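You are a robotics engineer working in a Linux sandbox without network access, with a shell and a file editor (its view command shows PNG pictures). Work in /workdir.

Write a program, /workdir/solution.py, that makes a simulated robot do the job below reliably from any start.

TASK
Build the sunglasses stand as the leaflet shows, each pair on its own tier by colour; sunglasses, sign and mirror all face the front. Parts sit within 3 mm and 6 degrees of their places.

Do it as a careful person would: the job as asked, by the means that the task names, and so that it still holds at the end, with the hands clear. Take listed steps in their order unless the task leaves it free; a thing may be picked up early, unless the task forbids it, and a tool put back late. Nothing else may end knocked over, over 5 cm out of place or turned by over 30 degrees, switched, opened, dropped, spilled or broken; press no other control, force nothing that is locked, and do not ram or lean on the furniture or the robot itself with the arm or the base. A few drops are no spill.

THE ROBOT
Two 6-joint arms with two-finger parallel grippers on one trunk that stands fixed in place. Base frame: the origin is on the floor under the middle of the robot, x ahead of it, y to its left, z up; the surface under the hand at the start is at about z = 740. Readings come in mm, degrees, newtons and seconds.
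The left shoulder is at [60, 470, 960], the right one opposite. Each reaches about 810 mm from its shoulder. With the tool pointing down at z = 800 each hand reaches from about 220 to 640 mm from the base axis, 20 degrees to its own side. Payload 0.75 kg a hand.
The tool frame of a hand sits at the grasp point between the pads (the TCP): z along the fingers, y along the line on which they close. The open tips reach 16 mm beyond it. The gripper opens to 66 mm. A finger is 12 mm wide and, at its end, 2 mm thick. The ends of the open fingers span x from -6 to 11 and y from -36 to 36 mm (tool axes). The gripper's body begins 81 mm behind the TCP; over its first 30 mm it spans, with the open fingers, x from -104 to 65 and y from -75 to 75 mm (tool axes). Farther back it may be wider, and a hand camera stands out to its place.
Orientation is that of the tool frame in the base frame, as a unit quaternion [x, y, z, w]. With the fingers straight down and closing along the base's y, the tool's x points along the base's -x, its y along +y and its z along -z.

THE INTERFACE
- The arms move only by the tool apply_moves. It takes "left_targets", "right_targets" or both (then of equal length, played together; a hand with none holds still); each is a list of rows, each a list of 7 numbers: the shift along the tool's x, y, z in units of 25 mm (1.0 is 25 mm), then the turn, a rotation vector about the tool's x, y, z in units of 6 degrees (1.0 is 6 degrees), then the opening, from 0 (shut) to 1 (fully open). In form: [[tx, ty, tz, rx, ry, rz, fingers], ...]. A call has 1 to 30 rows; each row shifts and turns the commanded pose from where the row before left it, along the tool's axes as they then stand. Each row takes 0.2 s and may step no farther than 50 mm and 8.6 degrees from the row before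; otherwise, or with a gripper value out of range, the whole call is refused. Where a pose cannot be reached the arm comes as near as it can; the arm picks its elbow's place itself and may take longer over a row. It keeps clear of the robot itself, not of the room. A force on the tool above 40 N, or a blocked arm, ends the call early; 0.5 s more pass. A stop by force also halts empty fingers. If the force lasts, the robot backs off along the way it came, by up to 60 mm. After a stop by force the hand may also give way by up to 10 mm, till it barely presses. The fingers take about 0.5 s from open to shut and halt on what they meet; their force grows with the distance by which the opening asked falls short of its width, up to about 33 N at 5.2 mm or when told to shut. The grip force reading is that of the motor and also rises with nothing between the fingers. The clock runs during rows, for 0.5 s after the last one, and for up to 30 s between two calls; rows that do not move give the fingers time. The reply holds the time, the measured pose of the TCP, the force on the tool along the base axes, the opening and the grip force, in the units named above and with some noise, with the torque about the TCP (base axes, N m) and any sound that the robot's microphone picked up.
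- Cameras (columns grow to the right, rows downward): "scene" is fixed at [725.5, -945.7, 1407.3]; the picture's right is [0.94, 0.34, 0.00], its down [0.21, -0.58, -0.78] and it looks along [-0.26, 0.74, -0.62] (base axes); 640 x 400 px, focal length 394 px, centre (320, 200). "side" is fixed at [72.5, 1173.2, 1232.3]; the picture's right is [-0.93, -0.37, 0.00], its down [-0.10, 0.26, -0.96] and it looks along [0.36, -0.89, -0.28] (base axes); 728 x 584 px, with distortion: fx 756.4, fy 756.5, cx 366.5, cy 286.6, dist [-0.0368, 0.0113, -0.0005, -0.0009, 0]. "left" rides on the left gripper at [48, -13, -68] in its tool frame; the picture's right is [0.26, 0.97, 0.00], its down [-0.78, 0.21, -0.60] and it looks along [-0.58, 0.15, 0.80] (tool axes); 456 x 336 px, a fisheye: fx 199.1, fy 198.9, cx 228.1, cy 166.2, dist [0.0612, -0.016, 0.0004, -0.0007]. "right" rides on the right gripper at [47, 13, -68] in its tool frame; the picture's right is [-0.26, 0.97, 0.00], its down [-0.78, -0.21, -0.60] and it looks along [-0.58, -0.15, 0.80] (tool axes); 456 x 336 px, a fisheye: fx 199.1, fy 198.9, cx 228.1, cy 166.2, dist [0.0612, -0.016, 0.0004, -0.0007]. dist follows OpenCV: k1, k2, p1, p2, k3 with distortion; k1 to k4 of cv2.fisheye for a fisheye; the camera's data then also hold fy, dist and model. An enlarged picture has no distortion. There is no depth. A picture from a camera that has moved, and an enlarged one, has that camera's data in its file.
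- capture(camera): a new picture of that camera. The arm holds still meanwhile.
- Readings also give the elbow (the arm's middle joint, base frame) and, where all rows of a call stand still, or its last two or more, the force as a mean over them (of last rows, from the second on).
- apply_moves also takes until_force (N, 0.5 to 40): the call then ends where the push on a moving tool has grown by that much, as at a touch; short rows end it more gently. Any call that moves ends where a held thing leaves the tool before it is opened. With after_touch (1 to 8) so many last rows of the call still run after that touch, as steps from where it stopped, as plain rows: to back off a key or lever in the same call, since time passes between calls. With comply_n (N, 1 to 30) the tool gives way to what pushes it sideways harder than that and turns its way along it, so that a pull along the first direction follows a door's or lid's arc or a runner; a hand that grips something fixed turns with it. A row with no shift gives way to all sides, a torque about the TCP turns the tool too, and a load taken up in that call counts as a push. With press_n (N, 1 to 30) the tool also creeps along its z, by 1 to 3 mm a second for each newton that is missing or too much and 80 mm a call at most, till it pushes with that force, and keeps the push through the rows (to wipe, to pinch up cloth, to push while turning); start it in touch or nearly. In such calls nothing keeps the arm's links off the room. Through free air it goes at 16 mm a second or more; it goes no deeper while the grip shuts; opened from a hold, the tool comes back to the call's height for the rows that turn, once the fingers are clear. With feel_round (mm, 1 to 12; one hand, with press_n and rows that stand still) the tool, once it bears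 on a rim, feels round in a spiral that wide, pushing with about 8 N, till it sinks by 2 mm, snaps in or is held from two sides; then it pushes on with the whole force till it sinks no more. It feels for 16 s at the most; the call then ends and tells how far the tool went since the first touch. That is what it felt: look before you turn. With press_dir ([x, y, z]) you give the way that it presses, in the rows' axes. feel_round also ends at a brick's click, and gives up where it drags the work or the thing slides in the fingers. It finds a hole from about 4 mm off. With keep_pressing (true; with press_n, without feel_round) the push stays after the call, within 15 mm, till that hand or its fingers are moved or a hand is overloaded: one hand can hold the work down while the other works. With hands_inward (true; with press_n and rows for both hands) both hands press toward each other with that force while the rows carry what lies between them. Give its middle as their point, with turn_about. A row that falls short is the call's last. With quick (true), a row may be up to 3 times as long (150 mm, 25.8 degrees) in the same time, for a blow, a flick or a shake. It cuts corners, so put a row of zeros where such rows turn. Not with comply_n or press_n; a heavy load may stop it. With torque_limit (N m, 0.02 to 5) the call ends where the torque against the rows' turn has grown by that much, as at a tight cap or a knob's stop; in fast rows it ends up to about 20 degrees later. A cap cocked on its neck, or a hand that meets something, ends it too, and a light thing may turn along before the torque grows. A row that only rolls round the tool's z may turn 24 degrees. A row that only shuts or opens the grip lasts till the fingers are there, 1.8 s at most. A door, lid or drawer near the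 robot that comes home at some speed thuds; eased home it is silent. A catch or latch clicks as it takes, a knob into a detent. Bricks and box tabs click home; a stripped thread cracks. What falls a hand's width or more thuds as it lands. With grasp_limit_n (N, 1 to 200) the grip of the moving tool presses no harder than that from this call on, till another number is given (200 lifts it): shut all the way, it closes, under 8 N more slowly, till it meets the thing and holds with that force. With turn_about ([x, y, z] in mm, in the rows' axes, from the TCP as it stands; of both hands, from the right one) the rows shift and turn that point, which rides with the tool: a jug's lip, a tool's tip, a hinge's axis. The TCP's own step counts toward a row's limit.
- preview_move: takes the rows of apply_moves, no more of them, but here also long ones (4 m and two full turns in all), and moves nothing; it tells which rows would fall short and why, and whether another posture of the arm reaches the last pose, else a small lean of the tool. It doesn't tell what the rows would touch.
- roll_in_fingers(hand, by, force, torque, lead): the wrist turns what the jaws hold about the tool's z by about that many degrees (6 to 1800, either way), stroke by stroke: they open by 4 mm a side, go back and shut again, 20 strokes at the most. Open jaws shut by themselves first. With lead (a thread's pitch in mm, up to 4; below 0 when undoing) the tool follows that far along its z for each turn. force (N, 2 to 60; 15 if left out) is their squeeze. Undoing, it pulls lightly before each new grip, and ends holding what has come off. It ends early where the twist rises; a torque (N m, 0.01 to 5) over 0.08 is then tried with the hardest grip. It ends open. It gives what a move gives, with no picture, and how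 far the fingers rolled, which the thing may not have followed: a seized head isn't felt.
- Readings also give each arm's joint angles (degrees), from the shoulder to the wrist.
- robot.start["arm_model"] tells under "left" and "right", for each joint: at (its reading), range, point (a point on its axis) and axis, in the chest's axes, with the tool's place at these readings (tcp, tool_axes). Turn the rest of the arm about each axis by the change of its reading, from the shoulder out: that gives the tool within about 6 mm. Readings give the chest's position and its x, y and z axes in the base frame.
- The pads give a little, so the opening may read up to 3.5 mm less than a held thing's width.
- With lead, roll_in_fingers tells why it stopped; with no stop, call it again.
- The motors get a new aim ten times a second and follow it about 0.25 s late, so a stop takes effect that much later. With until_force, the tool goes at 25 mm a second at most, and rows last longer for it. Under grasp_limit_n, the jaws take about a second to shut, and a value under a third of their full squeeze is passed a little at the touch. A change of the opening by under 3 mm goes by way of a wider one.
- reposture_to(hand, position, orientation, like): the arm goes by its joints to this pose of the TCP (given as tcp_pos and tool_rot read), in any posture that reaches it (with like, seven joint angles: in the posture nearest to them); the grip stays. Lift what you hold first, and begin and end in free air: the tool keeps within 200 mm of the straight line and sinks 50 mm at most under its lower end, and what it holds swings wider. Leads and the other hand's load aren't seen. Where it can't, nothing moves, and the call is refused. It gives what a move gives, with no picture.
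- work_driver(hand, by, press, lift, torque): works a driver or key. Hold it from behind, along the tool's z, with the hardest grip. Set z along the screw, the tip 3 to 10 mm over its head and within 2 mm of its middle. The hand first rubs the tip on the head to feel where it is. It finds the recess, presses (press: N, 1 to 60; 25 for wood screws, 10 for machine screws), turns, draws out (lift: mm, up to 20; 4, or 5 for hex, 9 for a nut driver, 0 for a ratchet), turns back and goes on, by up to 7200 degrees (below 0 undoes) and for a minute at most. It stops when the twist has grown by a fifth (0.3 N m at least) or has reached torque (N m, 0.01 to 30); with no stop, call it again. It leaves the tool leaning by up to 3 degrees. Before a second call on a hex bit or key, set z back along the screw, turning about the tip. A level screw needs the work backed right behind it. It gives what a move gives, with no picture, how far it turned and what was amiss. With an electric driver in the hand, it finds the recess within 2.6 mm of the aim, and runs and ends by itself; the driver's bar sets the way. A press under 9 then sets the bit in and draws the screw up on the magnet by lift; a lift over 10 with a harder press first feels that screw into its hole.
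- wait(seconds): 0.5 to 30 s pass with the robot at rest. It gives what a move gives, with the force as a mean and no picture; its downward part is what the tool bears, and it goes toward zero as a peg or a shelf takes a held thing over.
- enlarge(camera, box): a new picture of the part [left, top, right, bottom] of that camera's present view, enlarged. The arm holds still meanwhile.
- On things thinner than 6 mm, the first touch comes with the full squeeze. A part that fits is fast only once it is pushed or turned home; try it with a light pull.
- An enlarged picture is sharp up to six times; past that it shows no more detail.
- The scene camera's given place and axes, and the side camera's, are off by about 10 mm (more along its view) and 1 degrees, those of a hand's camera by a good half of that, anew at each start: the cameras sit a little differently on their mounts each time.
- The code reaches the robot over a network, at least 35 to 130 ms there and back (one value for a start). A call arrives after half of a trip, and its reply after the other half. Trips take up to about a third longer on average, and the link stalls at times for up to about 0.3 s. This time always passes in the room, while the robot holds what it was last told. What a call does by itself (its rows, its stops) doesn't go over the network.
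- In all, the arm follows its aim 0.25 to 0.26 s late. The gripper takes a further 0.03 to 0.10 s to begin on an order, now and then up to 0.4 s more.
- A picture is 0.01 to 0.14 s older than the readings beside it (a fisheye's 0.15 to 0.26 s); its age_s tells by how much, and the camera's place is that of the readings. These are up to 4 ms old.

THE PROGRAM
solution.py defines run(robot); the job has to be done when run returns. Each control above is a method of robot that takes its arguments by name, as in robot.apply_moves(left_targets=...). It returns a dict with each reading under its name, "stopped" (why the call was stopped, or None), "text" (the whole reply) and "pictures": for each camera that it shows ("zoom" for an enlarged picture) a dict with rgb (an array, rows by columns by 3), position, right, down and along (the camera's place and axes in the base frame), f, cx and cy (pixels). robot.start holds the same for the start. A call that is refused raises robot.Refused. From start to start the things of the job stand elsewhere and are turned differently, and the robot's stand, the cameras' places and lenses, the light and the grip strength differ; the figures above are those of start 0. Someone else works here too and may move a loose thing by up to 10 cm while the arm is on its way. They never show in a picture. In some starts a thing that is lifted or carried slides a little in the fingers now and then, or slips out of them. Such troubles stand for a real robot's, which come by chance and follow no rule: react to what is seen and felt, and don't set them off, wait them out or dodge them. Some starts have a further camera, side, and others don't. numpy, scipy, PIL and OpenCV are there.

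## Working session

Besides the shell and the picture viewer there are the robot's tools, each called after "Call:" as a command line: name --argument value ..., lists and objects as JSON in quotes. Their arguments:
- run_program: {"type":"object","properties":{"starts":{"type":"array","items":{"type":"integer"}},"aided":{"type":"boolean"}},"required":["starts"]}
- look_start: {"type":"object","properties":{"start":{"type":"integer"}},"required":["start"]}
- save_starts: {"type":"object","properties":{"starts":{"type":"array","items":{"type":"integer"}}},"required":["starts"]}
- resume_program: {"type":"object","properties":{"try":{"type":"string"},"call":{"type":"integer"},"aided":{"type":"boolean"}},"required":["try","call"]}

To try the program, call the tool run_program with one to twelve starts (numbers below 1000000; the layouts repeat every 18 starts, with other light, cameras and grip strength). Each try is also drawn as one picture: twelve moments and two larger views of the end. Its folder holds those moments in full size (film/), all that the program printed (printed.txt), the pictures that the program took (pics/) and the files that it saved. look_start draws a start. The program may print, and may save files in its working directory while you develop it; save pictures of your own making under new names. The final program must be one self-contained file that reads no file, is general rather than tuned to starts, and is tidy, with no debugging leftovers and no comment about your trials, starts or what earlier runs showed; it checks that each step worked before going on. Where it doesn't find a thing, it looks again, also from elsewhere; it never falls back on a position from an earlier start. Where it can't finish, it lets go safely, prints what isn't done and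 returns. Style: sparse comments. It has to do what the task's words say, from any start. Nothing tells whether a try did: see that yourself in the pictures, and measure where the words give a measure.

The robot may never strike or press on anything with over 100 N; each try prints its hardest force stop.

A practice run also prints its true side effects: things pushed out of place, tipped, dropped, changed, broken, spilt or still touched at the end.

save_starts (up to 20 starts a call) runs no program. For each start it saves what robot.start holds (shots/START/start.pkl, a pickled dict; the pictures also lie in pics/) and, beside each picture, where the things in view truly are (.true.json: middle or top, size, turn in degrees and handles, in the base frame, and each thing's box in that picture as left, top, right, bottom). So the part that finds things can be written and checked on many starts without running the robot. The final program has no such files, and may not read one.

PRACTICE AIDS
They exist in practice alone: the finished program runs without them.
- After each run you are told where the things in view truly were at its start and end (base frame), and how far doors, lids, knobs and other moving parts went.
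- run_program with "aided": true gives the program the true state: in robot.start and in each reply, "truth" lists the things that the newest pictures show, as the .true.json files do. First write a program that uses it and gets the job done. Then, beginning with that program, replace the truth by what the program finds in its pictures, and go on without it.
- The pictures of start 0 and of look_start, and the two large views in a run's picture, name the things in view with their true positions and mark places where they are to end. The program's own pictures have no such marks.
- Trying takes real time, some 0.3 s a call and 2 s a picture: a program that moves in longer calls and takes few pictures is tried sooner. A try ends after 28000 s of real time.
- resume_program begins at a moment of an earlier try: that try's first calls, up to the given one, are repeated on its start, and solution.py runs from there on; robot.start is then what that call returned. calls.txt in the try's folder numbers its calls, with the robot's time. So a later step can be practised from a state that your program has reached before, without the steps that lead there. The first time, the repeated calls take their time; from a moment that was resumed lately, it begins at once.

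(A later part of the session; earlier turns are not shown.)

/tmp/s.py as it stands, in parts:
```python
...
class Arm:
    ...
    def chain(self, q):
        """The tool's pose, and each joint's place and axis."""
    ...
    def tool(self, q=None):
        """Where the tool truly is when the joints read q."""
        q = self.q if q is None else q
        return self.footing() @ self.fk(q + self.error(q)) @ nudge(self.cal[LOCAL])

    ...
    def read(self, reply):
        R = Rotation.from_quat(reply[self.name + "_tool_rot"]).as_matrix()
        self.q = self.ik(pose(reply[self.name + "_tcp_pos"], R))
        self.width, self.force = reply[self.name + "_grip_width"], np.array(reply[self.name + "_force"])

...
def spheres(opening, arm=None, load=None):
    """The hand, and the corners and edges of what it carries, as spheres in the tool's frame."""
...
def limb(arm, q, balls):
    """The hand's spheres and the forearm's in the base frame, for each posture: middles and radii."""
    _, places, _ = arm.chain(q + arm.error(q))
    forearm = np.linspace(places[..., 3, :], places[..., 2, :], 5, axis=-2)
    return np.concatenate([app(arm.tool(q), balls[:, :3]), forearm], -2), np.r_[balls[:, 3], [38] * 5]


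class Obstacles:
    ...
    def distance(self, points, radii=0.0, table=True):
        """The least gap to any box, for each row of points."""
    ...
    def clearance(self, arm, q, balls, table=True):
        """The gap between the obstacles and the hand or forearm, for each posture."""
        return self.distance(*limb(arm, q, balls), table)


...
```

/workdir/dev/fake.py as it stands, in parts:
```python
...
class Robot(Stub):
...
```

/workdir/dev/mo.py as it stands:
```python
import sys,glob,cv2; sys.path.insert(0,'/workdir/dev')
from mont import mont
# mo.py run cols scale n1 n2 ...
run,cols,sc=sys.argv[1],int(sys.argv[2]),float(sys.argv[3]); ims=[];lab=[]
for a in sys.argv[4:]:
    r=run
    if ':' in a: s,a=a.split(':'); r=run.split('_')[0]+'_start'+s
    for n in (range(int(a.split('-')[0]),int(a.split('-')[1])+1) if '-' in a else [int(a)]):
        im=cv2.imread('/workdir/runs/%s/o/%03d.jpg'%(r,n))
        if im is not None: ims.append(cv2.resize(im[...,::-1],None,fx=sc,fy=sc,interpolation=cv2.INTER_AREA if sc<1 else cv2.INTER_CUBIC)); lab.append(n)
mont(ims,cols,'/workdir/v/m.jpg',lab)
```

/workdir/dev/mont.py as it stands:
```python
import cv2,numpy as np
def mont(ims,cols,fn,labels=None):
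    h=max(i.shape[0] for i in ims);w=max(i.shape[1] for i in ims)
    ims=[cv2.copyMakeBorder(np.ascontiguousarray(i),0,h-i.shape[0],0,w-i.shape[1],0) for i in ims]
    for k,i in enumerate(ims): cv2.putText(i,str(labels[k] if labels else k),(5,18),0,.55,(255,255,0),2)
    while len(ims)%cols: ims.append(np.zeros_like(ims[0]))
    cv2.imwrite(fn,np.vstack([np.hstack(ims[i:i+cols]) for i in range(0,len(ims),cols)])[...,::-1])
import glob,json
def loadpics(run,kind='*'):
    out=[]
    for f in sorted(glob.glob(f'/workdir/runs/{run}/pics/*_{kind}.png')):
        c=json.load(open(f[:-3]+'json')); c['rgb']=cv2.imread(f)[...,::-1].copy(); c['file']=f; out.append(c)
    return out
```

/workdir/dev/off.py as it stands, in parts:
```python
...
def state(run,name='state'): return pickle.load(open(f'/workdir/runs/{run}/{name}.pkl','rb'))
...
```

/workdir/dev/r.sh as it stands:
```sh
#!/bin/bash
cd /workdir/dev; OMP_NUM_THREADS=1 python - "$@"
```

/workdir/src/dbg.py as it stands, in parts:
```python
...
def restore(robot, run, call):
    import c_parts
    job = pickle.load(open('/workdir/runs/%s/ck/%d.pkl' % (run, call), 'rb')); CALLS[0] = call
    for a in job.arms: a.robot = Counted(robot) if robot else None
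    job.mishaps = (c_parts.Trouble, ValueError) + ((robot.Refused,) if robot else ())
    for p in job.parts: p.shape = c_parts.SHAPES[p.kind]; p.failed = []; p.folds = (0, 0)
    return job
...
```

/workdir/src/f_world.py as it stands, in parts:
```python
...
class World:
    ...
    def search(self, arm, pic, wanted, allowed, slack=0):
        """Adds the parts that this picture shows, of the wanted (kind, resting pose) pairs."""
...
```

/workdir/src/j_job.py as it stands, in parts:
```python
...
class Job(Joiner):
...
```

View /workdir/v/m.jpg

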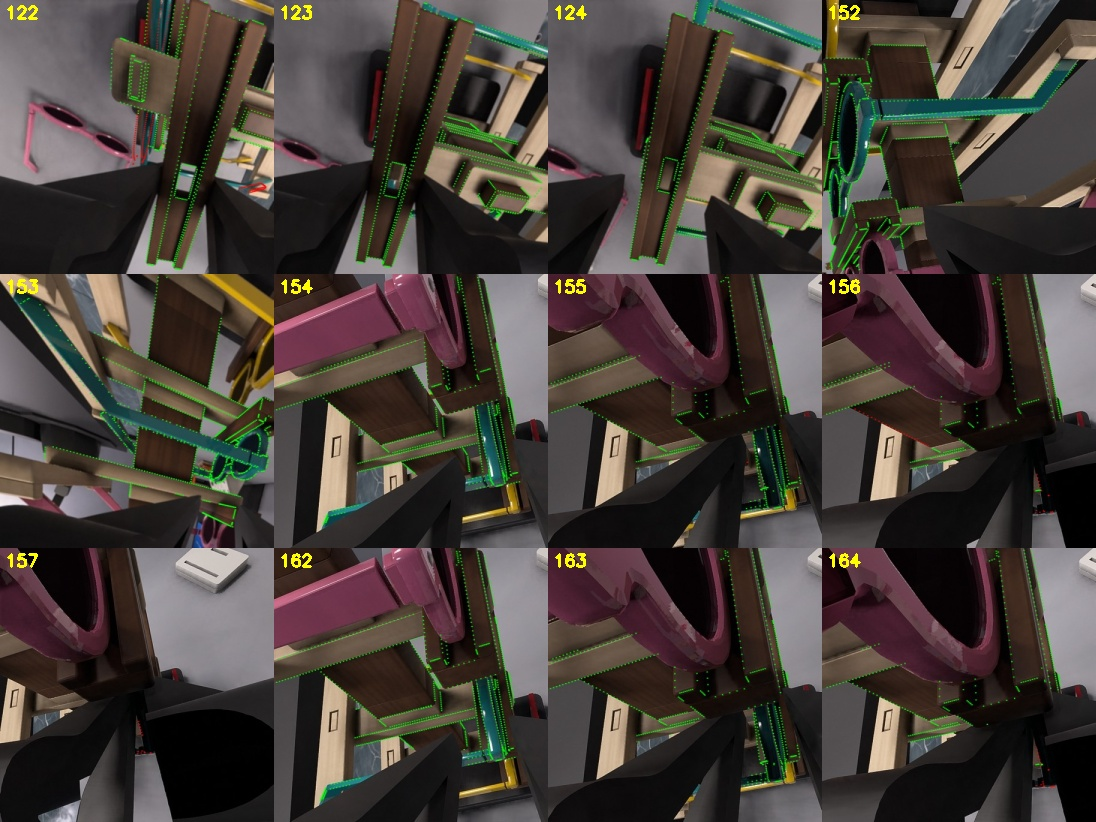

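```bash
cd /workdir; for c in yellow teal pink; do echo == $c; for d in runs/03[4578]_* runs/041_*; do grep -h "INSPECT $c" $d/log.txt | head -1 | sed 's/.*sunglasses . //' | tr -d '[]' | awk '{printf "%s,%s ", $1,$2}'; done; echo; done; grep -c RESEAT runs/03[4578]_*/log.txt runs/041_*/log.txt | grep -v ":0"; for d in runs/03[78]_* runs/041_*; do if grep -q RESEAT $d/log.txt; then echo $d; grep "INSPECT\|RESEAT\| lay \|GRASP" $d/log.txt | sed -n '/INSPECT/,$p' | cut -c1-140; fi; done
```

```text
== yellow
0.9,-0.1 -0.4,0.6 -0.1,0.4 -0.7,0.8 -0.4,-0.2 -0.6,-0.2 -0.2,-0. 0.4,1.3 -0.2,-0.3 0.1,1. -0.,0.3 1.1,0.5 -0.4,-0.4 -0.3,1.3 -0.4,-1.1 0.6,1.7 -0.2,0.1 0.9,-0.3 0.6,0.3 -0.3,-0.7 -1.2,0.1 0.6,0.4 0.8,0.1 1.2,0.6 -0.4,0.3 0.5,1. -0.2,0.3 0.1,0.6 0.5,-1.1 -0.3,-0.6 -0.3,0.7 -1.,0.9 0.8,1.3 -0.2,-0.2 0.3,0.3 -0.7,-0.4 0.3,1.1 -1.1,0.3 -0.1,0.2 1.8,-0. 1.4,-0.2 0.2,0.4 0.4,0.2 0.,0.2 -1.,0.1 0.4,1. 1.4,1.1 0.1,1. 1.,-0.2 0.1,1. 
== teal
0.1,0.8 0.2,0.9 1.1,1. 0.8,-0.2 0.8,-0. 1.1,-0.3 0.9,0.7 1.,-0.2 0.3,0.1 0.3,0.5 -1.1,0.2 1.3,-0.1 0.5,-1.4 -0.2,0.1 -2.1,1. -0.7,1.4 -0.1,0.3 1.5,-0.6 0.,-0.3 -0.2,0.2 0.7,-1.2 -0.4,-0.3 -0.9,0.2 -0.2,0.8 0.7,-0.4 0.6,-0.1 -0.1,0.7 1.9,0.3 1.6,0.7 -0.4,-0.6 0.2,0.1 -1.2,1.9 0.,-0.4 -0.8,-0.5 1.2,-0.2 0.4,0.2 0.7,-0.1 -1.3,-0.8 0.2,-0.9 -1.8,-0.4 0.5,1.3 0.8,0.9 -0.3,2. 0.6,-0. -0.6,0.8 1.,0.9 -0.5,-0.3 0.2,1.2 -4.3,0.7 0.5,0.9 
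== pink
0.5,-0.8 0.5,1.1 0.5,-0.2 1.1,-0.9 -1.7,-0.2 0.6,0.2 -0.8,0.1 -1.2,-0.7 0.4,-0.1 0.9,-0.2 -1.1,0.4 0.7,-0.2 1.4,-0.1 1.,-0.7 -1.5,-1. 1.5,-0.6 1.,-0.7 -0.5,-0.5 -0.2,-0.1 1.1,-0.5 0.2,-0.3 0.5,0.5 -0.4,-0.1 -0.9,0.1 2.2,-0.5 0.4,0.6 -0.3,0.5 0.3,-0.5 0.3,0.1 -0.,0.3 -0.3,-0.7 -0.3,-0.6 -0.,-0.5 -1.,-0.5 -0.3,-0.7 0.2,0.3 1.2,1.1 0.4,0.2 0.7,-0.1 1.4,-0.4 0.1,0.1 0.3,-0.5 1.1,-0.2 0.1,-0.1 -0.7,-0.9 0.3,-0.5 -0.2,-0.4 1.1,-0.4 0.6,-0.4 0.2,-0.4 
runs/037_start222/log.txt:1
runs/041_start246/log.txt:3
runs/037_start222
1074 INSPECT pink sunglasses 2 [ 2.2 -0.5  0.6 -0.5  0.2  0.2]
1074 RESEAT pink sunglasses 11.907174749217704
1074 GRASP pink sunglasses left 50 [352.7 -46.5 953.7] tilt 54.0 skew 0 at [ 0.  0. 31.]
1090   lay [ 0.5  0.4  1.5 -0.1  0.4  0.1] [0. 0.]
1103 INSPECT pink sunglasses 2 [ 0.3  0.1  0.3 -0.6  0.3  0.3]
1112 INSPECT teal sunglasses 2 [ 0.7 -0.4  0.  -0.7 -0.  -0.4]
1118 INSPECT yellow sunglasses 2 [-0.4  0.3  0.7 -0.6  0.1  0.1]
runs/041_start246
 832 INSPECT pink sunglasses 2 [ 0.6 -0.4  0.2 -0.1 -0.1 -0.1]
 843 INSPECT teal sunglasses 2 [-4.3  0.7  0.8 -0.2 -0.3  1.1]
 843 RESEAT teal sunglasses 60.880570355477566
 843 GRASP teal sunglasses right 404 [384.   52.9 876.2] tilt 54.0 skew 0 at [-36.5   0.   38. ]
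 873 INSPECT pink sunglasses 2 [ 0.5 -0.4  0.3 -0.2  0.1 -0.1]
 885 INSPECT teal sunglasses 2 [-4.5  0.   1.  -0.3  0.   1.2]
 885 RESEAT teal sunglasses 61.20873955169267
 885 GRASP teal sunglasses right 404 [385.3  52.6 876. ] tilt 54.0 skew 0 at [-36.5   0.   38. ]
 915 INSPECT pink sunglasses 2 [ 0.4 -0.3  0.4 -0.2  0.1 -0.1]
 926 INSPECT teal sunglasses 2 [-4.1 -1.1  1.1 -0.2  0.1  1.5]
 926 RESEAT teal sunglasses 64.27575982760082
 926 GRASP teal sunglasses right 404 [386.7  52.8 876. ] tilt 54.0 skew 0 at [-36.5   0.   38. ]
 956 INSPECT pink sunglasses 2 [ 0.3 -0.3  0.5 -0.2  0.2 -0. ]
 967 INSPECT teal sunglasses 2 [-3.  -2.7  1.1 -0.2  0.1  1.1]
 979 INSPECT yellow sunglasses 2 [ 1.  -0.2  0.6 -0.2 -0.   0.4]
```

```bash
cd /workdir; grep -n "" runs/041_start246/log.txt | sed -n '398,408p' | cut -c1-160; dev/r.sh <<'EOF'
from fake import *
run='041_start246'; S=state(run)
W=dbg.restore(None,run,470)
teal=W.the('teal sunglasses'); ob=J.Obstacles([(teal.shape,teal.T)],room=J.ROOM[:0]); al=J.Obstacles([(p.shape,p.T) for p in W.stand],room=J.ROOM[:0])
for m in S['moves']:
    if 113<=m['look']<=122:
        arm=[a for a in W.arms if a.name==m['arm']][0]
        pts=np.r_[[m['start']],m['path']]; q=np.concatenate([np.linspace(a,b,15) for a,b in zip(pts,pts[1:])])
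        print(m['look'],m['arm'],len(pts),ob.clearance(arm,q,J.spheres(50,arm)).min().round(),al.clearance(arm,q,J.spheres(50,arm)).min().round(),arm.tool(q[-1])[:3,3])
EOF
```

```text
398: 604 L113 r tbar[0.72 0.64 0.98 n281 s0.9] beam[0.71 0.51 0.97 n92 s0.6] !post[0.26 0.34 0.71 n24 s0.7] tbar[0.71 0.50 0.75 n37 s0.3] teal[0.69 0.52 0.90 n1
399: 605   RESULT temple bar True 0.72 0.71 [ 0.2 -0.1  0.2 -0.6 -0.5  0.4]
400: 606   tenon 1.03
401: 606 CHECKPOINT 436 grooved bar
402: 607 GRASP grooved bar left 112 [594.2  67.2 740. ] tilt -36.0 skew -44 at [ 0. -0.  9.]
403: 611 L114 l gbar[0.53 0.50 0.94 n413 s0.8]
404: 613 L115 l gbar[0.53 0.49 0.94 n418 s1.0]
405: 615   at grip [-0.2  0.9  2.9]
406: 616   at grip [-0.9  1.2  2.7]
407: 618   at grip [-3.2 -0.1 -0.1]
408: 620   at grip [-2.4 -0.  -0.2]
113 right 4 50.0 25.0 [ 254.5    56.7  1025.38]
113 right 2 50.0 48.0 [ 306.97 -534.47 1041.06]
113 left 2 50.0 38.0 [590.22  66.89 815.46]
114 left 4 31.0 20.0 [589.74  66.88 784.47]
114 left 2 29.0 18.0 [589.74  66.88 782.07]
115 left 3 13.0 11.0 [589.44  66.98 759.3 ]
115 left 2 13.0 11.0 [589.44  66.98 759.3 ]
115 left 2 13.0 11.0 [589.44  66.98 759.3 ]
115 left 2 13.0 11.0 [589.44  66.98 759.3 ]
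115 left 5 15.0 13.0 [591.55  68.82 804.6 ]
116 left 4 45.0 30.0 [370.95 277.63 795.06]
117 left 4 50.0 50.0 [370.63 277.18 766.54]
117 left 2 50.0 50.0 [370.64 277.18 760.55]
117 left 6 50.0 50.0 [369.03 277.85 814.83]
118 left 2 50.0 50.0 [369.87 273.48 815.53]
119 left 4 50.0 50.0 [370.07 273.67 785.87]
119 left 3 50.0 50.0 [370.1  273.67 765.9 ]
120 left 2 50.0 50.0 [369.64 273.13 760.47]
120 left 5 50.0 50.0 [368.28 273.28 805.04]
121 left 4 50.0 27.0 [ 354.35   95.02 1000.65]
122 left 5 50.0 16.0 [385.45  59.87 993.88]
122 left 2 50.0 19.0 [385.45  59.88 983.88]
```

```bash
cd /workdir; dev/r.sh <<'EOF'
from fake import *
run='041_start246'; S=state(run)
W=dbg.restore(None,run,470)
teal=W.the('teal sunglasses'); arm=W.arms[1]
m=[m for m in S['moves'] if m['look']==115][2]
q=m['q']; print(q, m['force'])
c,r=J.limb(arm,q,J.spheres(57,arm))
for p in W.stand:
    ob=J.Obstacles([(p.shape,p.T)],room=J.ROOM[:0]); d=ob.distance(c[:,None],r[:,None]); i=d.argmin()
    if d.min()<40:
        pts=app(p.T,p.shape.edges[:,:3]); j=norm(pts-c[i],axis=1).argmin()
        print(p.kind,d.min().round(),i,len(c),app(inv(arm.tool(q)),c[i]),r[i],'nearest pt in tool',app(inv(arm.tool(q)),pts[j]))
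for m in S['moves']:
    if m['look']==115: print(m['force'],m['q'],m['q']-m['path'][-1])
EOF
ls runs/041_start246/film; grep -n "" runs/041_start246/calls.txt | sed -n '438,446p' | cut -c1-150
```

```text
[-43.68  66.82  43.1   32.69  47.32 -63.63] [-0.7  0.7  2.7]
grooved bar 38.0 54 58 [  18.08   50.9  -252.07] 38.0 nearest pt in tool [  82.35   51.88 -210.38]
teal sunglasses 14.0 54 58 [  18.08   50.9  -252.07] 38.0 nearest pt in tool [  69.28   42.83 -244.89]
beam 13.0 54 58 [  18.08   50.9  -252.07] 38.0 nearest pt in tool [  49.64    8.7  -265.29]
[-9.2  7.4  2.2] [-43.84  66.48  43.13  32.22  47.36 -63.57] [ 0.09 -0.34  0.12 -0.24 -0.14 -0.14]
[-8.2  9.1  2.6] [-43.83  66.71  42.76  32.37  47.56 -63.32] [ 0.09 -0.1  -0.26 -0.09  0.06  0.11]
[-0.7  0.7  2.7] [-43.68  66.82  43.1   32.69  47.32 -63.63] [ 0.25  0.    0.09  0.23 -0.17 -0.2 ]
[-6.2  6.6  2.6] [-43.68  67.04  42.49  32.07  47.83 -62.7 ] [ 0.24  0.23 -0.53 -0.39  0.33  0.73]
[ 9.2 -9.1 -4.3] [-43.84  62.68  42.66  30.57  51.86 -60.42] [-0.1   0.32 -0.33  0.01  0.36  0.  ]
00_0s.png
01_39s.png
02_82s.png
03_127s.png
04_183s.png
05_257s.png
06_398s.png
07_555s.png
08_721s.png
09_846s.png
10_995s.png
11_1139s.png
438:438 676.0 s apply_moves
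439:439 676.1 s enlarge
440:440 677.8 s apply_moves
441:441 679.0 s apply_moves
442:442 679.1 s enlarge
443:443 680.4 s apply_moves
444:444 681.4 s apply_moves
445:445 682.6 s apply_moves
446:446 683.8 s apply_moves
```

View /workdir/runs/041_start246/film.png

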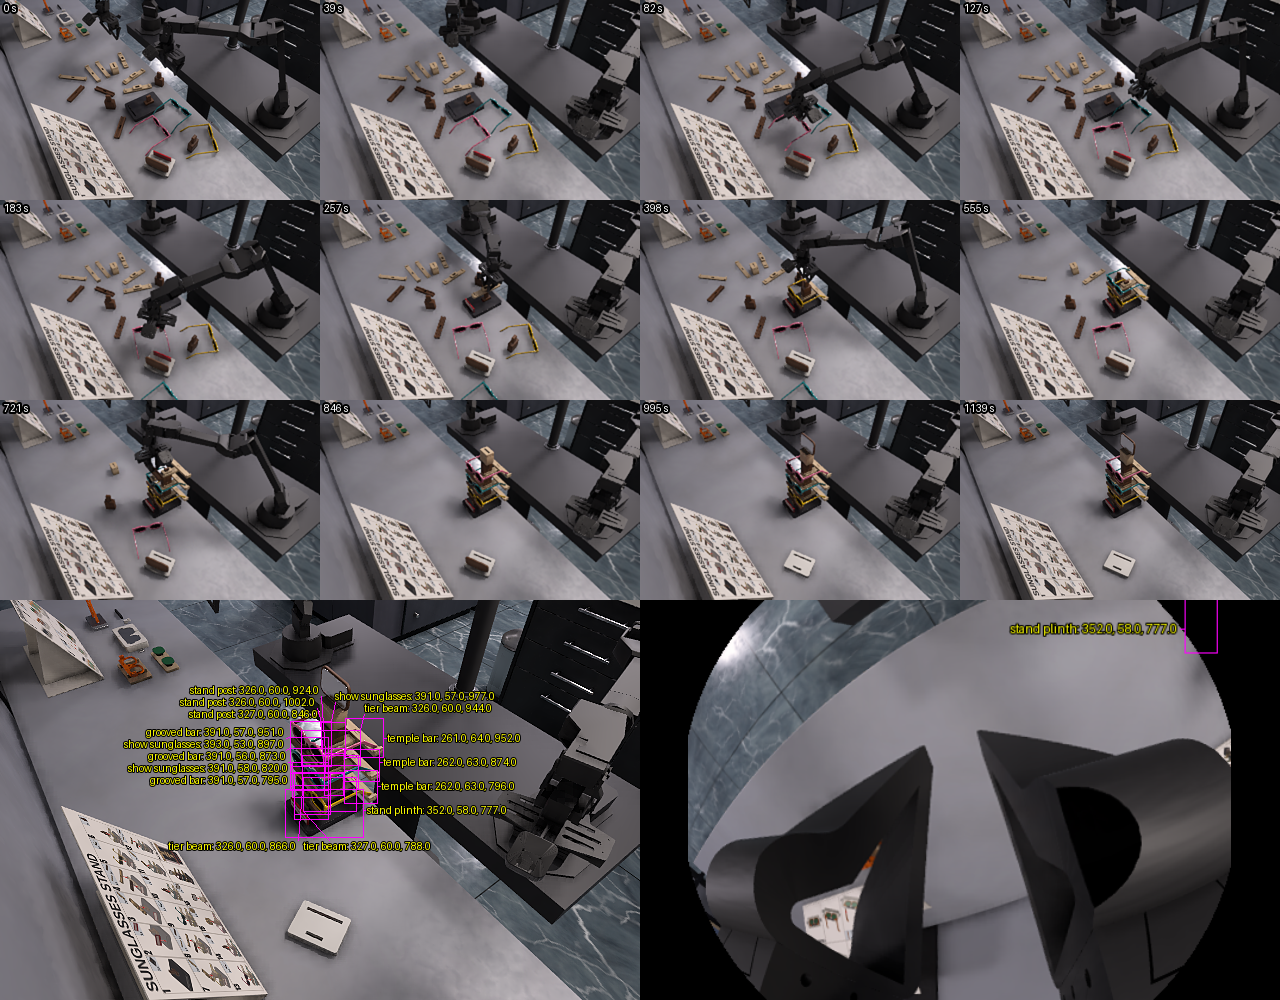

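```bash
cd /workdir; grep -l "robot's body" runs/*/log.txt | tr '\n' ' '; grep -h "robot's body" runs/0[34]*/log.txt | grep STOP | cut -c1-200; dev/r.sh <<'EOF'
from fake import *
import re
for run in ('041_start244','038_start226'):
    S=state(run); W=J.Job(Robot(8))
    log=open('/workdir/runs/%s/log.txt'%run).read().split('\n'); n=0
    for l in log:
        m=re.search(r' L(\d+) ',l)
        if m: n=int(m.group(1))
        if "robot's body" in l: break
    for m in S['moves']:
        if m['look']==n:
            arm=[a for a in W.arms if a.name==m['arm']][0]; T,P,_=arm.chain(m['q']); G=arm.fk(m['path'][-1])
            print(run,m['arm'],m['q'],'tcp',T[:3,3],'goal',G[:3,3],'z',T[:3,2],'x',T[:3,0],'elbow',P[2],'wrist',P[3], arm.lengths)
EOF
```

```text
runs/031_start172/log.txt runs/034_start195/log.txt runs/038_start226/log.txt runs/041_start244/log.txt  214 STOP None ["right hand out of reach, approached as far as the arm can: row 8 (row 8: the arm would meet the robot's body; short by 4.0 mm and 0.0 degrees)"]
 216 STOP None ["right hand out of reach, approached as far as the arm can: row 1 (row 1: the arm would meet the robot's body; short by 19.0 mm and 2.0 degrees)"]
 238 STOP None ["right hand out of reach, approached as far as the arm can: row 10 (row 10: the arm would meet the robot's body; short by 5.0 mm and 1.0 degrees)"]
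 239 STOP None ["right hand out of reach, approached as far as the arm can: row 1 (row 1: the arm would meet the robot's body; short by 14.0 mm and 2.0 degrees)"]
 231 STOP None ["right hand out of reach, approached as far as the arm can: row 8 (row 8: the arm would meet the robot's body; short by 3.0 mm and 0.0 degrees)"]
 232 STOP None ["right hand out of reach, approached as far as the arm can: row 1 (row 1: the arm would meet the robot's body; short by 20.0 mm and 2.0 degrees)"]
 209 STOP None ["right hand out of reach, approached as far as the arm can: row 8 (row 8: the arm would meet the robot's body; short by 5.0 mm and 0.0 degrees)"]
 210 STOP None ["right hand out of reach, approached as far as the arm can: row 1 (row 1: the arm would meet the robot's body; short by 21.0 mm and 2.0 degrees)"]
041_start244 right [ 56.61  41.76  86.66 -39.38  40.55 -97.04] tcp [423.7  -68.09 784.73] goal [423.36 -67.7  784.36] z [ 0.5   0.01 -0.87] x [0.87 0.03 0.5 ] elbow [ 194.44 -266.17 1144.12] wrist [323.82 -69.92 957.67] (np.float64(305.880548580651), np.float64(300.0251156153431), np.float64(199.71935309328435))
041_start244 right [ 69.87  61.8   45.62 -32.47  66.07 -95.98] tcp [361.91  68.93 788.24] goal [343.16  81.21 786.9 ] z [ 0.51 -0.02 -0.86] x [ 0.86 -0.04  0.51] elbow [ 160.66 -195.41 1049.29] wrist [259.16  73.37 959.44] (np.float64(305.880548580651), np.float64(300.0251156153431), np.float64(199.71935309328435))
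041_start244 right [ 71.18  63.2   42.86 -32.57  67.71 -95.58] tcp [351.81  77.73 788.54] goal [328.45  91.46 787.1 ] z [ 0.52 -0.02 -0.85] x [ 0.85 -0.03  0.52] elbow [ 155.05 -191.21 1042.14] wrist [248.05  81.7  959.15] (np.float64(305.880548580651), np.float64(300.0251156153431), np.float64(199.71935309328435))
041_start244 right [ 72.88  63.12  43.07 -32.48  67.62 -95.52] tcp [335.01  85.83 788.04] goal [335.73  84.91 833.29] z [ 0.52 -0.   -0.86] x [ 0.86 -0.01  0.52] elbow [ 146.7  -188.61 1042.51] wrist [231.51  86.75 958.84] (np.float64(305.880548580651), np.float64(300.0251156153431), np.float64(199.71935309328435))
041_start244 right [ 72.83  59.8   42.43 -31.36  71.33 -98.01] tcp [334.41  84.33 824.44] goal [335.73  84.91 833.29] z [ 0.51 -0.01 -0.86] x [ 0.86 -0.01  0.51] elbow [ 145.41 -193.74 1059.46] wrist [232.    86.4  995.89] (np.float64(305.880548580651), np.float64(300.0251156153431), np.float64(199.71935309328435))
041_start244 right [-15.68 -19.11 112.9   -0.33  86.04  -0.48] tcp [ 308.08 -540.9  1043.42] goal [ 309.88 -540.2  1040.02] z [ 0.   -0.01 -1.  ] x [-0.97  0.26 -0.  ] elbow [  19.61 -458.77 1262.99] wrist [ 307.85 -539.65 1243.13] (np.float64(305.880548580651), np.float64(300.0251156153431), np.float64(199.71935309328435))
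041_start244 left [-54.43  39.2   75.05   2.14  63.94 -49.72] tcp [365.36  54.45 832.11] goal [368.25  53.21 835.79] z [ 0.05 -0.01 -1.  ] x [-0.99  0.1  -0.05] elbow [ 197.18  278.09 1154.85] wrist [ 356.23   55.7  1031.63] (np.float64(305.8966001772494), np.float64(299.8998166054791), np.float64(199.73667665203604))
038_start226 right [ 56.53  42.05  86.13 -38.78  41.21 -97.67] tcp [424.21 -68.69 783.91] goal [423.71 -67.76 783.96] z [ 0.5   0.   -0.87] x [0.87 0.03 0.5 ] elbow [ 195.23 -265.58 1142.89] wrist [325.3  -68.86 957.42] (np.float64(305.880548580651), np.float64(300.0251156153431), np.float64(199.71935309328435))
038_start226 right [ 69.78  61.61  46.2  -32.62  65.2  -96.28] tcp [362.9   69.42 787.51] goal [343.85  81.02 786.29] z [ 0.52 -0.01 -0.86] x [ 0.86 -0.03  0.52] elbow [ 161.03 -195.86 1050.27] wrist [259.77  72.18 958.52] (np.float64(305.880548580651), np.float64(300.0251156153431), np.float64(199.71935309328435))
038_start226 right [ 71.47  63.12  43.25 -32.76  67.1  -95.56] tcp [349.3   79.82 787.61] goal [328.7   90.67 786.48] z [ 0.52 -0.01 -0.85] x [ 0.85 -0.03  0.52] elbow [ 153.6  -190.83 1042.53] wrist [245.09  82.1  957.96] (np.float64(305.880548580651), np.float64(300.0251156153431), np.float64(199.71935309328435))
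038_start226 right [ 73.02  63.22  42.91 -32.32  67.39 -95.5 ] tcp [333.4   87.72 787.61] goal [334.18  86.89 832.83] z [ 0.52  0.   -0.86] x [ 0.86 -0.01  0.52] elbow [ 146.06 -188.26 1042.  ] wrist [230.23  87.38 958.61] (np.float64(305.880548580651), np.float64(300.0251156153431), np.float64(199.71935309328435))
038_start226 right [ 73.06  60.6   40.99 -31.39  72.09 -98.14] tcp [333.    86.62 823.91] goal [334.18  86.89 832.83] z [ 0.51 -0.01 -0.86] x [ 0.86 -0.01  0.51] elbow [ 144.65 -192.09 1055.43] wrist [230.27  89.07 995.16] (np.float64(305.880548580651), np.float64(300.0251156153431), np.float64(199.71935309328435))
038_start226 right [-15.43 -20.66 113.61  -0.43  85.14  -0.23] tcp [ 306.5  -539.7  1046.72] goal [ 310.1  -540.1  1039.92] z [ 0.03 -0.02 -1.  ] x [-0.96  0.26 -0.03] elbow [  11.66 -456.76 1261.74] wrist [ 300.48 -536.48 1246.32] (np.float64(305.880548580651), np.float64(300.0251156153431), np.float64(199.71935309328435))
038_start226 left [-54.46  38.44  76.16   2.03  63.27 -50.29] tcp [363.55  55.87 833.66] goal [364.99  54.91 835.8 ] z [ 0.05 -0.01 -1.  ] x [-0.99  0.09 -0.05] elbow [ 195.55  280.17 1157.99] wrist [ 354.06   58.29 1033.16] (np.float64(305.8966001772494), np.float64(299.8998166054791), np.float64(199.73667665203604))
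```

```bash
cd /workdir; grep -n -B60 "beam does not go in" runs/041_start244/log.txt | grep -v "carry  " | cut -c1-190 | tail -42; echo; grep -n -B4 -A6 "stand is not where" runs/041_start241/log.txt | cut -c1-330; grep -n -B4 -A6 "plinth is not where" runs/041_start242/log.txt | cut -c1-230
```

```text
156- 326   carry T [-2.1  0.3  4.5  0.1  0.7  0.2] [-1.9 -2.9  2.9]
157- 326   try 4 False [-0.   0.6] [0.2 0.3]
159- 329 L44 r beam[0.58 0.36 0.86 n317 s0.1] plinth[0.71 0.53 0.88 n152 s0.8] sign[0.92 0.57 0.94 n37 s0.2]
160- 329 CHECKPOINT 172 enter
164- 331   carry T [-0.7  0.4  4.  -0.   0.3  0. ] [-0.1 -1.3  5.7]
165- 331   try 5 False [-0.7 -1.3] [-0.  -1.4]
167- 335 L45 r beam[0.58 0.38 0.89 n319 s0.1] plinth[0.69 0.40 0.91 n141 s0.5] sign[0.91 0.58 0.94 n40 s0.3]
168- 335 CHECKPOINT 179 enter
171- 337   carry T [-1.1 -0.3  3.9  0.2  0.5 -0.1] [-0.7 -0.6  2.1]
172- 337   try 6 False [-0.   1.7] [0.7 1.3]
174- 340 L46 r beam[0.59 0.37 0.88 n318 s0.1] plinth[0.72 0.51 0.88 n154 s0.2] sign[0.92 0.58 0.95 n40 s0.2]
175- 340 CHECKPOINT 185 enter
179- 343   carry T [-3.1  0.4  6.1  0.4  0.9 -0.1] [ 0.8 -0.5  2.4]
180- 343   try 7 False [-1.4 -0.9] [-2.3 -0.9]
181- 348 L47 r beam[0.58 0.38 0.86 n320 s0.3] plinth[0.62 0.50 0.94 n326 s0.4] sign[0.90 0.65 0.99 n79 s0.5]
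184- 352 L48 r beam[0.59 0.39 0.87 n319 s0.1] plinth[0.71 0.52 0.90 n155 s0.7] sign[0.92 0.58 0.94 n38 s0.1]
185- 352 CHECKPOINT 195 enter
188- 354   carry T [ 0.2 -1.   3.2 -0.  -0.3  0.1] [-3.5 -4.8  4.9]
189- 354   try 8 False [-0.6  1.8] [ 0.5 -0.1]
191- 357 L49 r beam[0.59 0.36 0.86 n317 s0.1] plinth[0.71 0.50 0.86 n154 s0.4] sign[0.92 0.57 0.94 n38 s0.2]
192- 357 CHECKPOINT 201 enter
196- 359   carry T [-1.2  0.6  4.5 -0.   0.2 -0.1] [ 0.1 -0.9  6. ]
197- 359   try 9 False [-0.7  2.3] [-1.2  2.3]
199- 362 L50 r beam[0.58 0.36 0.88 n311 s0.1] plinth[0.71 0.52 0.89 n152 s0.1] sign[0.91 0.57 0.94 n38 s0.3]
200- 362 CHECKPOINT 208 enter
203- 364   carry T [-0.9  0.4  3.8  0.1  0.2 -0.1] [1.5 1.7 7.5]
204- 364   try 10 False [-0.6 -1.8] [-1.5 -2. ]
206- 366   wider beam [-0.  -0.  -0.  -0.   0.2 -0. ] 0.57 301
207- 367 L51 r beam[0.59 0.39 0.88 n319 s0.0] plinth[0.72 0.52 0.90 n152 s0.2] sign[0.92 0.58 0.94 n40 s0.2]
208- 367 CHECKPOINT 214 enter
212- 369   carry T [-1.   1.1  4.4  0.1  0.4 -0.1] [-1.6 -2.2  4.9]
213- 369   try 11 False [1.2 1.9] [2.  1.9]
214: 370 TROUBLE the beam does not go in 

636- 947   at grip [ 0.2 -0.2  0.1]
637- 948   width 4.9 6.2
638- 954 L179 r mirror[0.48 0.47 0.95 n60 s0.5] cap[0.57 0.50 0.99 n124 s3.1] !post[0.00 0.00 0.00 n0 s0.0] pink[0.71 0.40 0.60 n69 s2.3] !gbar[0.00 0.00 0.00 n0 s0.0] !beam[0.00 0.00 0.00 n0 s0.0] tbar[0.57 0.48 0.93 n223 s3.1]
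639- 962 L180 r mirror[0.46 0.44 0.95 n61 s0.7] !cap[0.21 0.31 0.94 n11 s0.3] !post[0.00 0.00 0.00 n0 s0.0] !pink[0.00 0.00 0.00 n0 s0.0] !gbar[0.00 0.00 0.00 n0 s0.0] !beam[0.00 0.00 0.00 n0 s0.0] !tbar[0.00 0.00 0.00 n0 s0.0]
640: 963 TROUBLE the stand is not where it was 
641- 979 L181 l plinth[0.48 0.40 0.99 n190 s0.3] beam[0.65 0.57 0.97 n174 s0.9] !gbar[0.00 0.00 0.00 n0 s0.0] !sign[0.00 0.00 0.00 n0 s0.0] yellow[0.65 0.53 0.86 n179 s0.8] tbar[0.70 0.67 0.96 n411 s1.9] post[0.77 0.50 0.95 n26 s0.4]
642- 979 CHECKPOINT 725 mirror
643- 989 L182 r mirror[0.51 0.49 0.94 n70 s0.4] !cap[0.68 0.53 0.75 n9 s0.3] !post[0.00 0.00 0.00 n0 s0.0] pink[0.45 0.37 0.56 n108 s0.3] !tbar[0.00 0.00 0.00 n0 s0.0] !beam[0.00 0.00 0.00 n0 s0.0] !gbar[0.00 0.00 0.00 n0 s0.0]
644- 991   carry   [ 2.1 -1.8 -0.  -0.4 -0.1  0.3] [ 2.4 10.9  3. ]
645- 992   carry   [ 1.3 -0.3 -0.2 -0.1  0.2  0.4] [-0.3  2.6  1.6]
646- 993 L183 r mirror[0.45 0.43 0.93 n64 s0.3] !cap[0.00 0.00 0.00 n0 s0.0] !post[0.00 0.00 0.00 n0 s0.0] !pink[0.00 0.00 0.00 n0 s0.0] !beam[0.00 0.00 0.00 n0 s0.0] !tbar[0.00 0.00 0.00 n0 s0.0] !gbar[0.00 0.00 0.00 n0 s0.0]
55- 199   forget plinth [494.3 -94.5 740. ]
56- 199   found 
57- 199   tried 
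58- 199   forget plinth [494.3 -94.5 740. ]
59: 199 TROUBLE the plinth is not where it was 
60- 201 L21 r gbar[0.60 0.48 0.80 n168 s0.5] !post[0.00 0.00 0.00 n0 s0.0] gbar[0.41 0.39 0.95 n135 s2.4] pink[0.57 0.53 0.21 n117 s1.1] tbar[0.75 0.50 0.86 n55 s0.5] !holder[0.00 0.00 0.00 n0 s0.0] !mirror[0.00 0.00 0.00 n0 s0.0]
61- 202   found plinth[ 512. -173.] 0.68
62- 202   tried plinth[ 512. -173.][0.68 0.64 0.96] plinth[ 515. -225.][0.51 0.29 0.93]
63- 215 SITE [480. -80.] -176.36171141486307 502.34536203901587
64- 216 GRASP plinth right 19 [ 512.1 -173.1  740.6] tilt 0.0 skew 0 at [ 0.  8. 30.]
65- 221 L22 r plinth[0.43 0.31 0.87 n378 s0.5] !gbar[0.10 0.16 0.64 n61 s1.0] beam[0.77 0.50 0.72 n35 s0.1]
```

```bash
cd /workdir; sed -n '104,156p;214,262p' runs/041_start244/log.txt | cut -c1-170;  python dev/mo.py 041_start244 4 0.6 37 38 39 40 44 47 48 51
```

```text
 280   carry T [ 0.1  0.1  1.2  0.3 -0.2 -0.2] [-6.1  7.8  4.7]
 280   home 1.2
 280   try 0 True [0. 0.] [0. 0.]
 282 L33 l sign[0.86 0.54 0.97 n102 s0.3] plinth[0.31 0.25 0.96 n56 s1.7]
 282   RESULT sign True 0.86 0.87 [-0.2  0.5  0.4  0.1 -0.3  0.4]
 284 CHECKPOINT 122 beam
 285 GRASP beam right 138 [ 338.4 -361.2  740. ] tilt 27.0 skew 0 at [ 0.   0.  19.5]
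 289 L34 r beam[0.57 0.49 0.95 n243 s1.3] beam[0.52 0.41 0.94 n500 s1.2]
 291 L35 r beam[0.59 0.37 0.96 n313 s0.9] beam[0.56 0.48 0.93 n433 s0.8]
 291   at grip [-0.4 -0.   1.1]
 292   width 46.9 48
 294 L36 r beam[0.57 0.34 0.86 n321 s0.6] beam[0.52 0.40 0.95 n500 s0.6] beam[0.50 0.39 0.82 n296 s0.6] !tbar[0.00 0.00 0.00 n0 s0.0]
 294   held [-0.8 -0.1  0.7 -0.4 -0.8  0.1]
 298 L37 r beam[0.57 0.36 0.86 n321 s0.4] plinth[0.61 0.47 0.95 n327 s1.3] sign[0.90 0.65 0.99 n78 s0.6]
 299   carry   [ 0.6  1.1  1.2  0.1 -0.1 -0.2] [ -4.6 -10.8   0.1]
 300   carry   [-0.9  0.5  2.3  0.1  0.3  0.1] [-0.4 -1.1  1.7]
 300 L38 r beam[0.58 0.37 0.87 n318 s0.1] plinth[0.70 0.49 0.89 n162 s2.1] sign[0.91 0.57 0.94 n38 s0.6]
 301 CHECKPOINT 137 enter
 301   carry   [-0.7  1.6  2.6  0.4  0.3 -0.2] [1.5 1.3 1.5]
 302   carry   [ 1.9 -0.1 -2.4 -0.  -0.6 -0.1] [ -5.5 -10.2   0.1]
 302   carry T [-2.1  0.5  4.7  0.3  0.5  0.1] [-0.8 -3.3  3.3]
 302   try 0 False [0. 0.] [ 2.  -0.2]
 304   carry   [-1.   0.1  1.7  0.1  0.5  0. ] [1.1 1.9 2.5]
 305 L39 r beam[0.58 0.38 0.87 n318 s0.0] plinth[0.71 0.49 0.88 n151 s0.4] sign[0.92 0.57 0.94 n38 s0.2]
 305 CHECKPOINT 143 enter
 306   carry   [ 1.2 -0.6  0.2 -0.1  0.  -0.2] [-4.9 -9.5  0.2]
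 306   carry   [ 1.  -0.3  0.2 -0.  -0.2 -0.1] [ -5.3 -10.3   0. ]
 307   carry   [-0.7  0.1  0.8 -0.1  0.1 -0.2] [-5.5 -9.2 -0.1]
 308   carry T [-1.8  0.9  4.8  0.4  0.5  0.1] [1.4 1.4 4.4]
 308   try 1 False [-1.5  0.1] [-2.1  0.1]
 309   carry   [-0.8  0.3  0.6  0.1  0.2 -0. ] [-2.1 -3.3  0.4]
 311 L40 r beam[0.58 0.36 0.89 n317 s0.1] plinth[0.70 0.55 0.92 n152 s0.4] sign[0.92 0.57 0.94 n38 s0.3]
 311 CHECKPOINT 150 enter
 312   carry   [-0.7  0.7  1.6  0.   0.   0. ] [-0.6  1.   1.8]
 312   carry   [-0.5  0.8  1.3  0.2  0.  -0.1] [1.8 2.  2.2]
 312   carry   [-0.4  0.7  0.9  0.2  0.  -0.1] [-0.7  0.8  1.1]
 313   carry T [-0.5  1.2  3.7  0.1  0.3 -0.2] [ 0.7 -0.5  6.4]
 313   try 2 False [-0.5  0.1] [-0.9  0.7]
 315   carry   [ 0.1 -0.3 -0.1  0.1  0.2 -0.1] [-0.6  0.7  2.5]
 316 L41 r beam[0.58 0.38 0.86 n319 s0.1] plinth[0.70 0.42 0.85 n149 s0.3] sign[0.92 0.58 0.95 n40 s0.2]
 316 CHECKPOINT 157 enter
 317   carry   [-1.4 -0.9  1.   0.   0.4  0.4] [-1.2 -2.5  0.6]
 318   carry   [ 0.6 -0.3 -4.2 -0.1 -0.2 -0.1] [2.7 4.6 1.5]
 318   carry T [-1.1  0.4  3.5  0.   0.3 -0.2] [0.3 0.  7.1]
 318   try 3 False [ 0.1 -0.5] [ 0.7 -0.8]
 321 L42 r beam[0.58 0.38 0.86 n320 s0.6] plinth[0.66 0.59 0.94 n374 s0.5] sign[0.90 0.65 0.99 n80 s0.4]
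 322   carry   [ 1.   1.   0.2 -0.4 -0.2 -0.3] [ -4.6 -10.6  -0.7]
 323   carry   [-0.9  0.7  1.1  0.2  0.1  0.2] [1.5 1.9 1.3]
 324 L43 r beam[0.59 0.38 0.86 n320 s0.4] plinth[0.70 0.39 0.88 n145 s0.3] sign[0.92 0.57 0.94 n38 s0.3]
 324 CHECKPOINT 166 enter
 324   carry   [-0.5 -0.5  0.2  0.2  0.   0.2] [1.3 1.4 0.9]
 325   carry   [ 0.2 -0.3 -0.5  0.2  0.2 -0.1] [0.9 1.1 0.9]
 326   carry T [-2.1  0.3  4.5  0.1  0.7  0.2] [-1.9 -2.9  2.9]
 370 TROUBLE the beam does not go in 
 372 CHECKPOINT 221 beam
 373 L52 r beam[0.58 0.37 0.86 n319 s0.2] plinth[0.66 0.60 0.94 n373 s0.5] sign[0.90 0.65 0.99 n80 s0.3]
 374   carry   [ 1.1 -1.   0.3 -0.1 -0.1  0.4] [ -5.2 -10.3  -0.7]
 375   carry   [ 1.2 -0.1 -2.   0.  -0.3  0. ] [-1.9 -5.1  0.1]
 376 L53 r beam[0.59 0.38 0.87 n315 s0.1] plinth[0.70 0.36 0.88 n141 s0.4] sign[0.92 0.59 0.95 n40 s0.3]
 376 CHECKPOINT 226 enter
 377   carry   [ 0.8 -0.6 -1.  -0.  -0.3  0.1] [-2.2 -5.   2.1]
 377   carry   [ 0.5 -0.1 -0.7  0.1 -0.4  0.1] [-2.9 -5.3  1.3]
 378   carry T [-1.2  0.2  3.8  0.1  0.1  0. ] [-1.4 -4.   4.2]
 378   try 0 False [0. 0.] [ 0.5 -0.2]
 379   carry   [-3.1  0.9  4.8  0.1  0.8  0. ] [ 4.6  8.1 -1.8]
 380   wider beam [-0.  -0.  -0.   0.   0.1 -0. ] 0.58 301
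 380 L54 r beam[0.58 0.37 0.86 n309 s0.0] plinth[0.72 0.53 0.89 n151 s0.3] sign[0.92 0.55 0.93 n34 s0.2]
 380 CHECKPOINT 232 enter
 381   carry   [-1.4 -0.4  1.3 -0.2  0.4  0. ] [-1.4 -0.7  1.4]
 382   carry   [-0.9 -0.1  1.4 -0.2  0.2 -0.2] [0.8 1.4 1.7]
 383   carry T [-0.5  1.1  3.5  0.1  0.4 -0.4] [0.2 0.8 9.2]
 383   try 1 False [-0.6  0.1] [-1.5 -0.1]
 384   carry   [-0.3 -0.4  0.5  0.1 -0.  -0.1] [1.6 2.3 1.7]
 385 L55 r beam[0.57 0.38 0.86 n302 s0.1] plinth[0.69 0.54 0.92 n154 s0.7] sign[0.92 0.57 0.94 n37 s0.2]
 385 CHECKPOINT 238 enter
 386   carry   [ 0.3 -0.5 -0.1  0.2 -0.1 -0.1] [0.7 3.4 1.4]
 387   carry   [ 0.7 -0.7 -0.1  0.1 -0.3 -0. ] [-0.9 -0.8  1.5]
 387   carry   [ 0.9 -1.  -1.7  0.1 -0.5  0. ] [-1.8 -1.5  0.2]
 388   carry T [-0.5  0.1  1.5  0.1  0.2  0.1] [-0.4  0.5  2.8]
 389   carry T [ 0.2  0.5  0.3  0.1  0.3 -0.2] [1.4 1.8 2. ]
 389   home 0.3
 389   try 2 True [0.5 0.5] [ 1.4 -0.6]
 391 L56 r beam[0.50 0.32 0.98 n259 s1.1] plinth[0.63 0.49 0.91 n234 s0.6] !sign[0.00 0.00 0.00 n0 s0.0]
 391   RESULT beam True 0.50 0.57 [-0.2 -0.  -0.6 -0.3  1.2  0.1]
 392 CHECKPOINT 247 temple bar
 393 GRASP temple bar right 120 [ 517.7 -429.3  740. ] tilt 27.0 skew 0 at [0.  0.  7.5]
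 396 L57 r tbar[0.73 0.58 0.99 n318 s0.7] tbar[0.70 0.61 0.96 n130 s0.4]
 398 L58 r tbar[0.75 0.61 0.96 n267 s0.7] tbar[0.66 0.60 0.96 n97 s0.4]
 398   at grip [ 0.5  0.3 -0.8]
 399   width 23.1 24
 400   wider temple bar [ 0.1 -0.3  0.9 -0.1 -0.8 -0.2] 0.61 240
 400 L59 r tbar[0.66 0.60 0.96 n239 s0.3] tbar[0.68 0.62 0.94 n165 s0.6] beam[0.46 0.47 0.96 n47 s0.1]
 401   held [ 0.5  0.1 -1.9 -0.   0.6  0.3]
 404 L60 r tbar[0.67 0.59 0.95 n228 s0.9] beam[0.55 0.31 0.98 n301 s1.0] plinth[0.65 0.51 0.92 n156 s0.7]
 405   carry   [-1.2  0.3 -1.9  0.1  0.2  0.2] [-3.8 -9.4  0. ]
 406   carry   [ 0.4 -0.4  1.   0.  -0.3 -0.1] [0.3 1.8 2.1]
 407 L61 r tbar[0.72 0.58 0.95 n222 s0.7] beam[0.69 0.52 0.98 n104 s1.6] plinth[0.63 0.52 0.91 n152 s0.6]
 407 CHECKPOINT 261 enter
 407   carry   [ 0.5 -1.3  0.6  0.3 -0.2 -0.1] [0.2 1.6 1.4]
 408   carry   [ 0.3 -1.3  0.6  0.2 -0.2 -0.1] [0.6 1.5 2.5]
 408   carry   [-0.2 -0.8 -1.1  0.3 -0.1 -0. ] [1.2 2.  1.8]
 409   carry T [ 0.5 -0.3  0.5  0.2 -0.2 -0. ] [0.1 1.  2.1]
```

View /workdir/v/m.jpg

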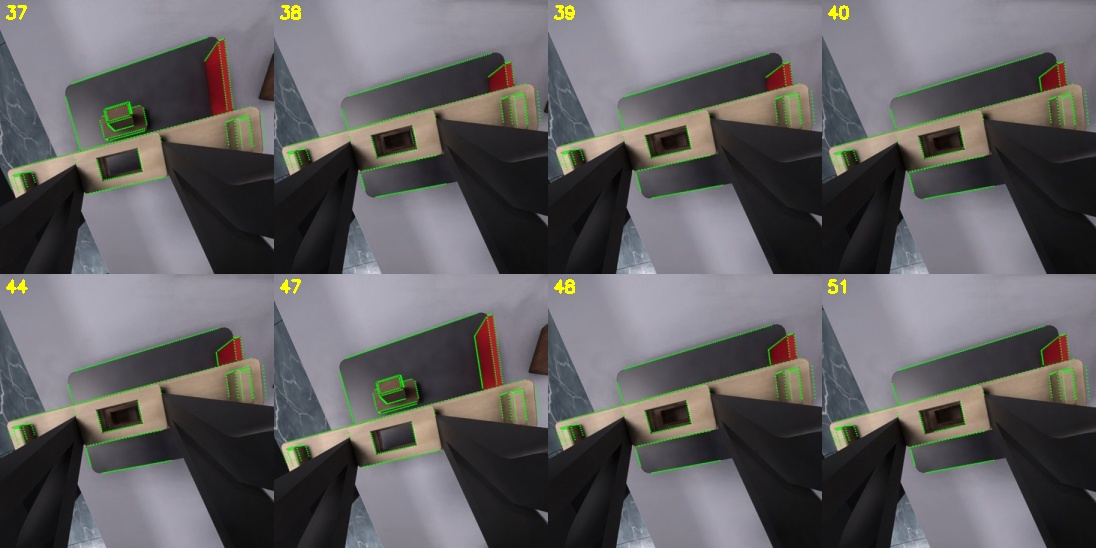

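View /workdir/runs/041_start244/o/037.jpg

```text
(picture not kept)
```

```bash
cd /workdir; grep -h "MOUNT" runs/041_start244/log.txt; for d in runs/041_*; do echo -n "$d: "; awk '/CHECKPOINT/ && $4!="enter"{k=$4} / try /{n[k]++; if($3>=3) printf "%s:%s ",k,$3}' $d/log.txt; echo; done; grep -h "folds" runs/041_*/log.txt | awk '{a=$(NF-4)+$(NF-3); b=$(NF-1)+$NF; if (b>a+0.1) print}'
```

```text
   5 MOUNT right [np.True_] [ 1.2  1.1  4.8 -0.2  0.4  0.4] 0.74 1
  13 MOUNT left [np.True_] [ 0.6 -1.7 -1.9  0.6 -0.4 -0.6] 0.62 27
runs/041_start236: grooved:3 grooved:4 grooved:5 grooved:6 
runs/041_start237: 
runs/041_start238: beam:3 beam:4 
runs/041_start239: 
runs/041_start240: 
runs/041_start241: 
runs/041_start242: grooved:3 pink:3 pink:4 pink:5 pink:6 pink:7 
runs/041_start243: 
runs/041_start244: beam:3 beam:4 beam:5 beam:6 beam:7 beam:8 beam:9 beam:10 beam:11 
runs/041_start245: 
runs/041_start246: 
runs/041_start247: 
 679   folds [0.3 1.1] 0.50 0.32 -> 0.52 0.41
 486   folds [0.9 0.7] 0.56 0.36 -> 0.60 0.46
```

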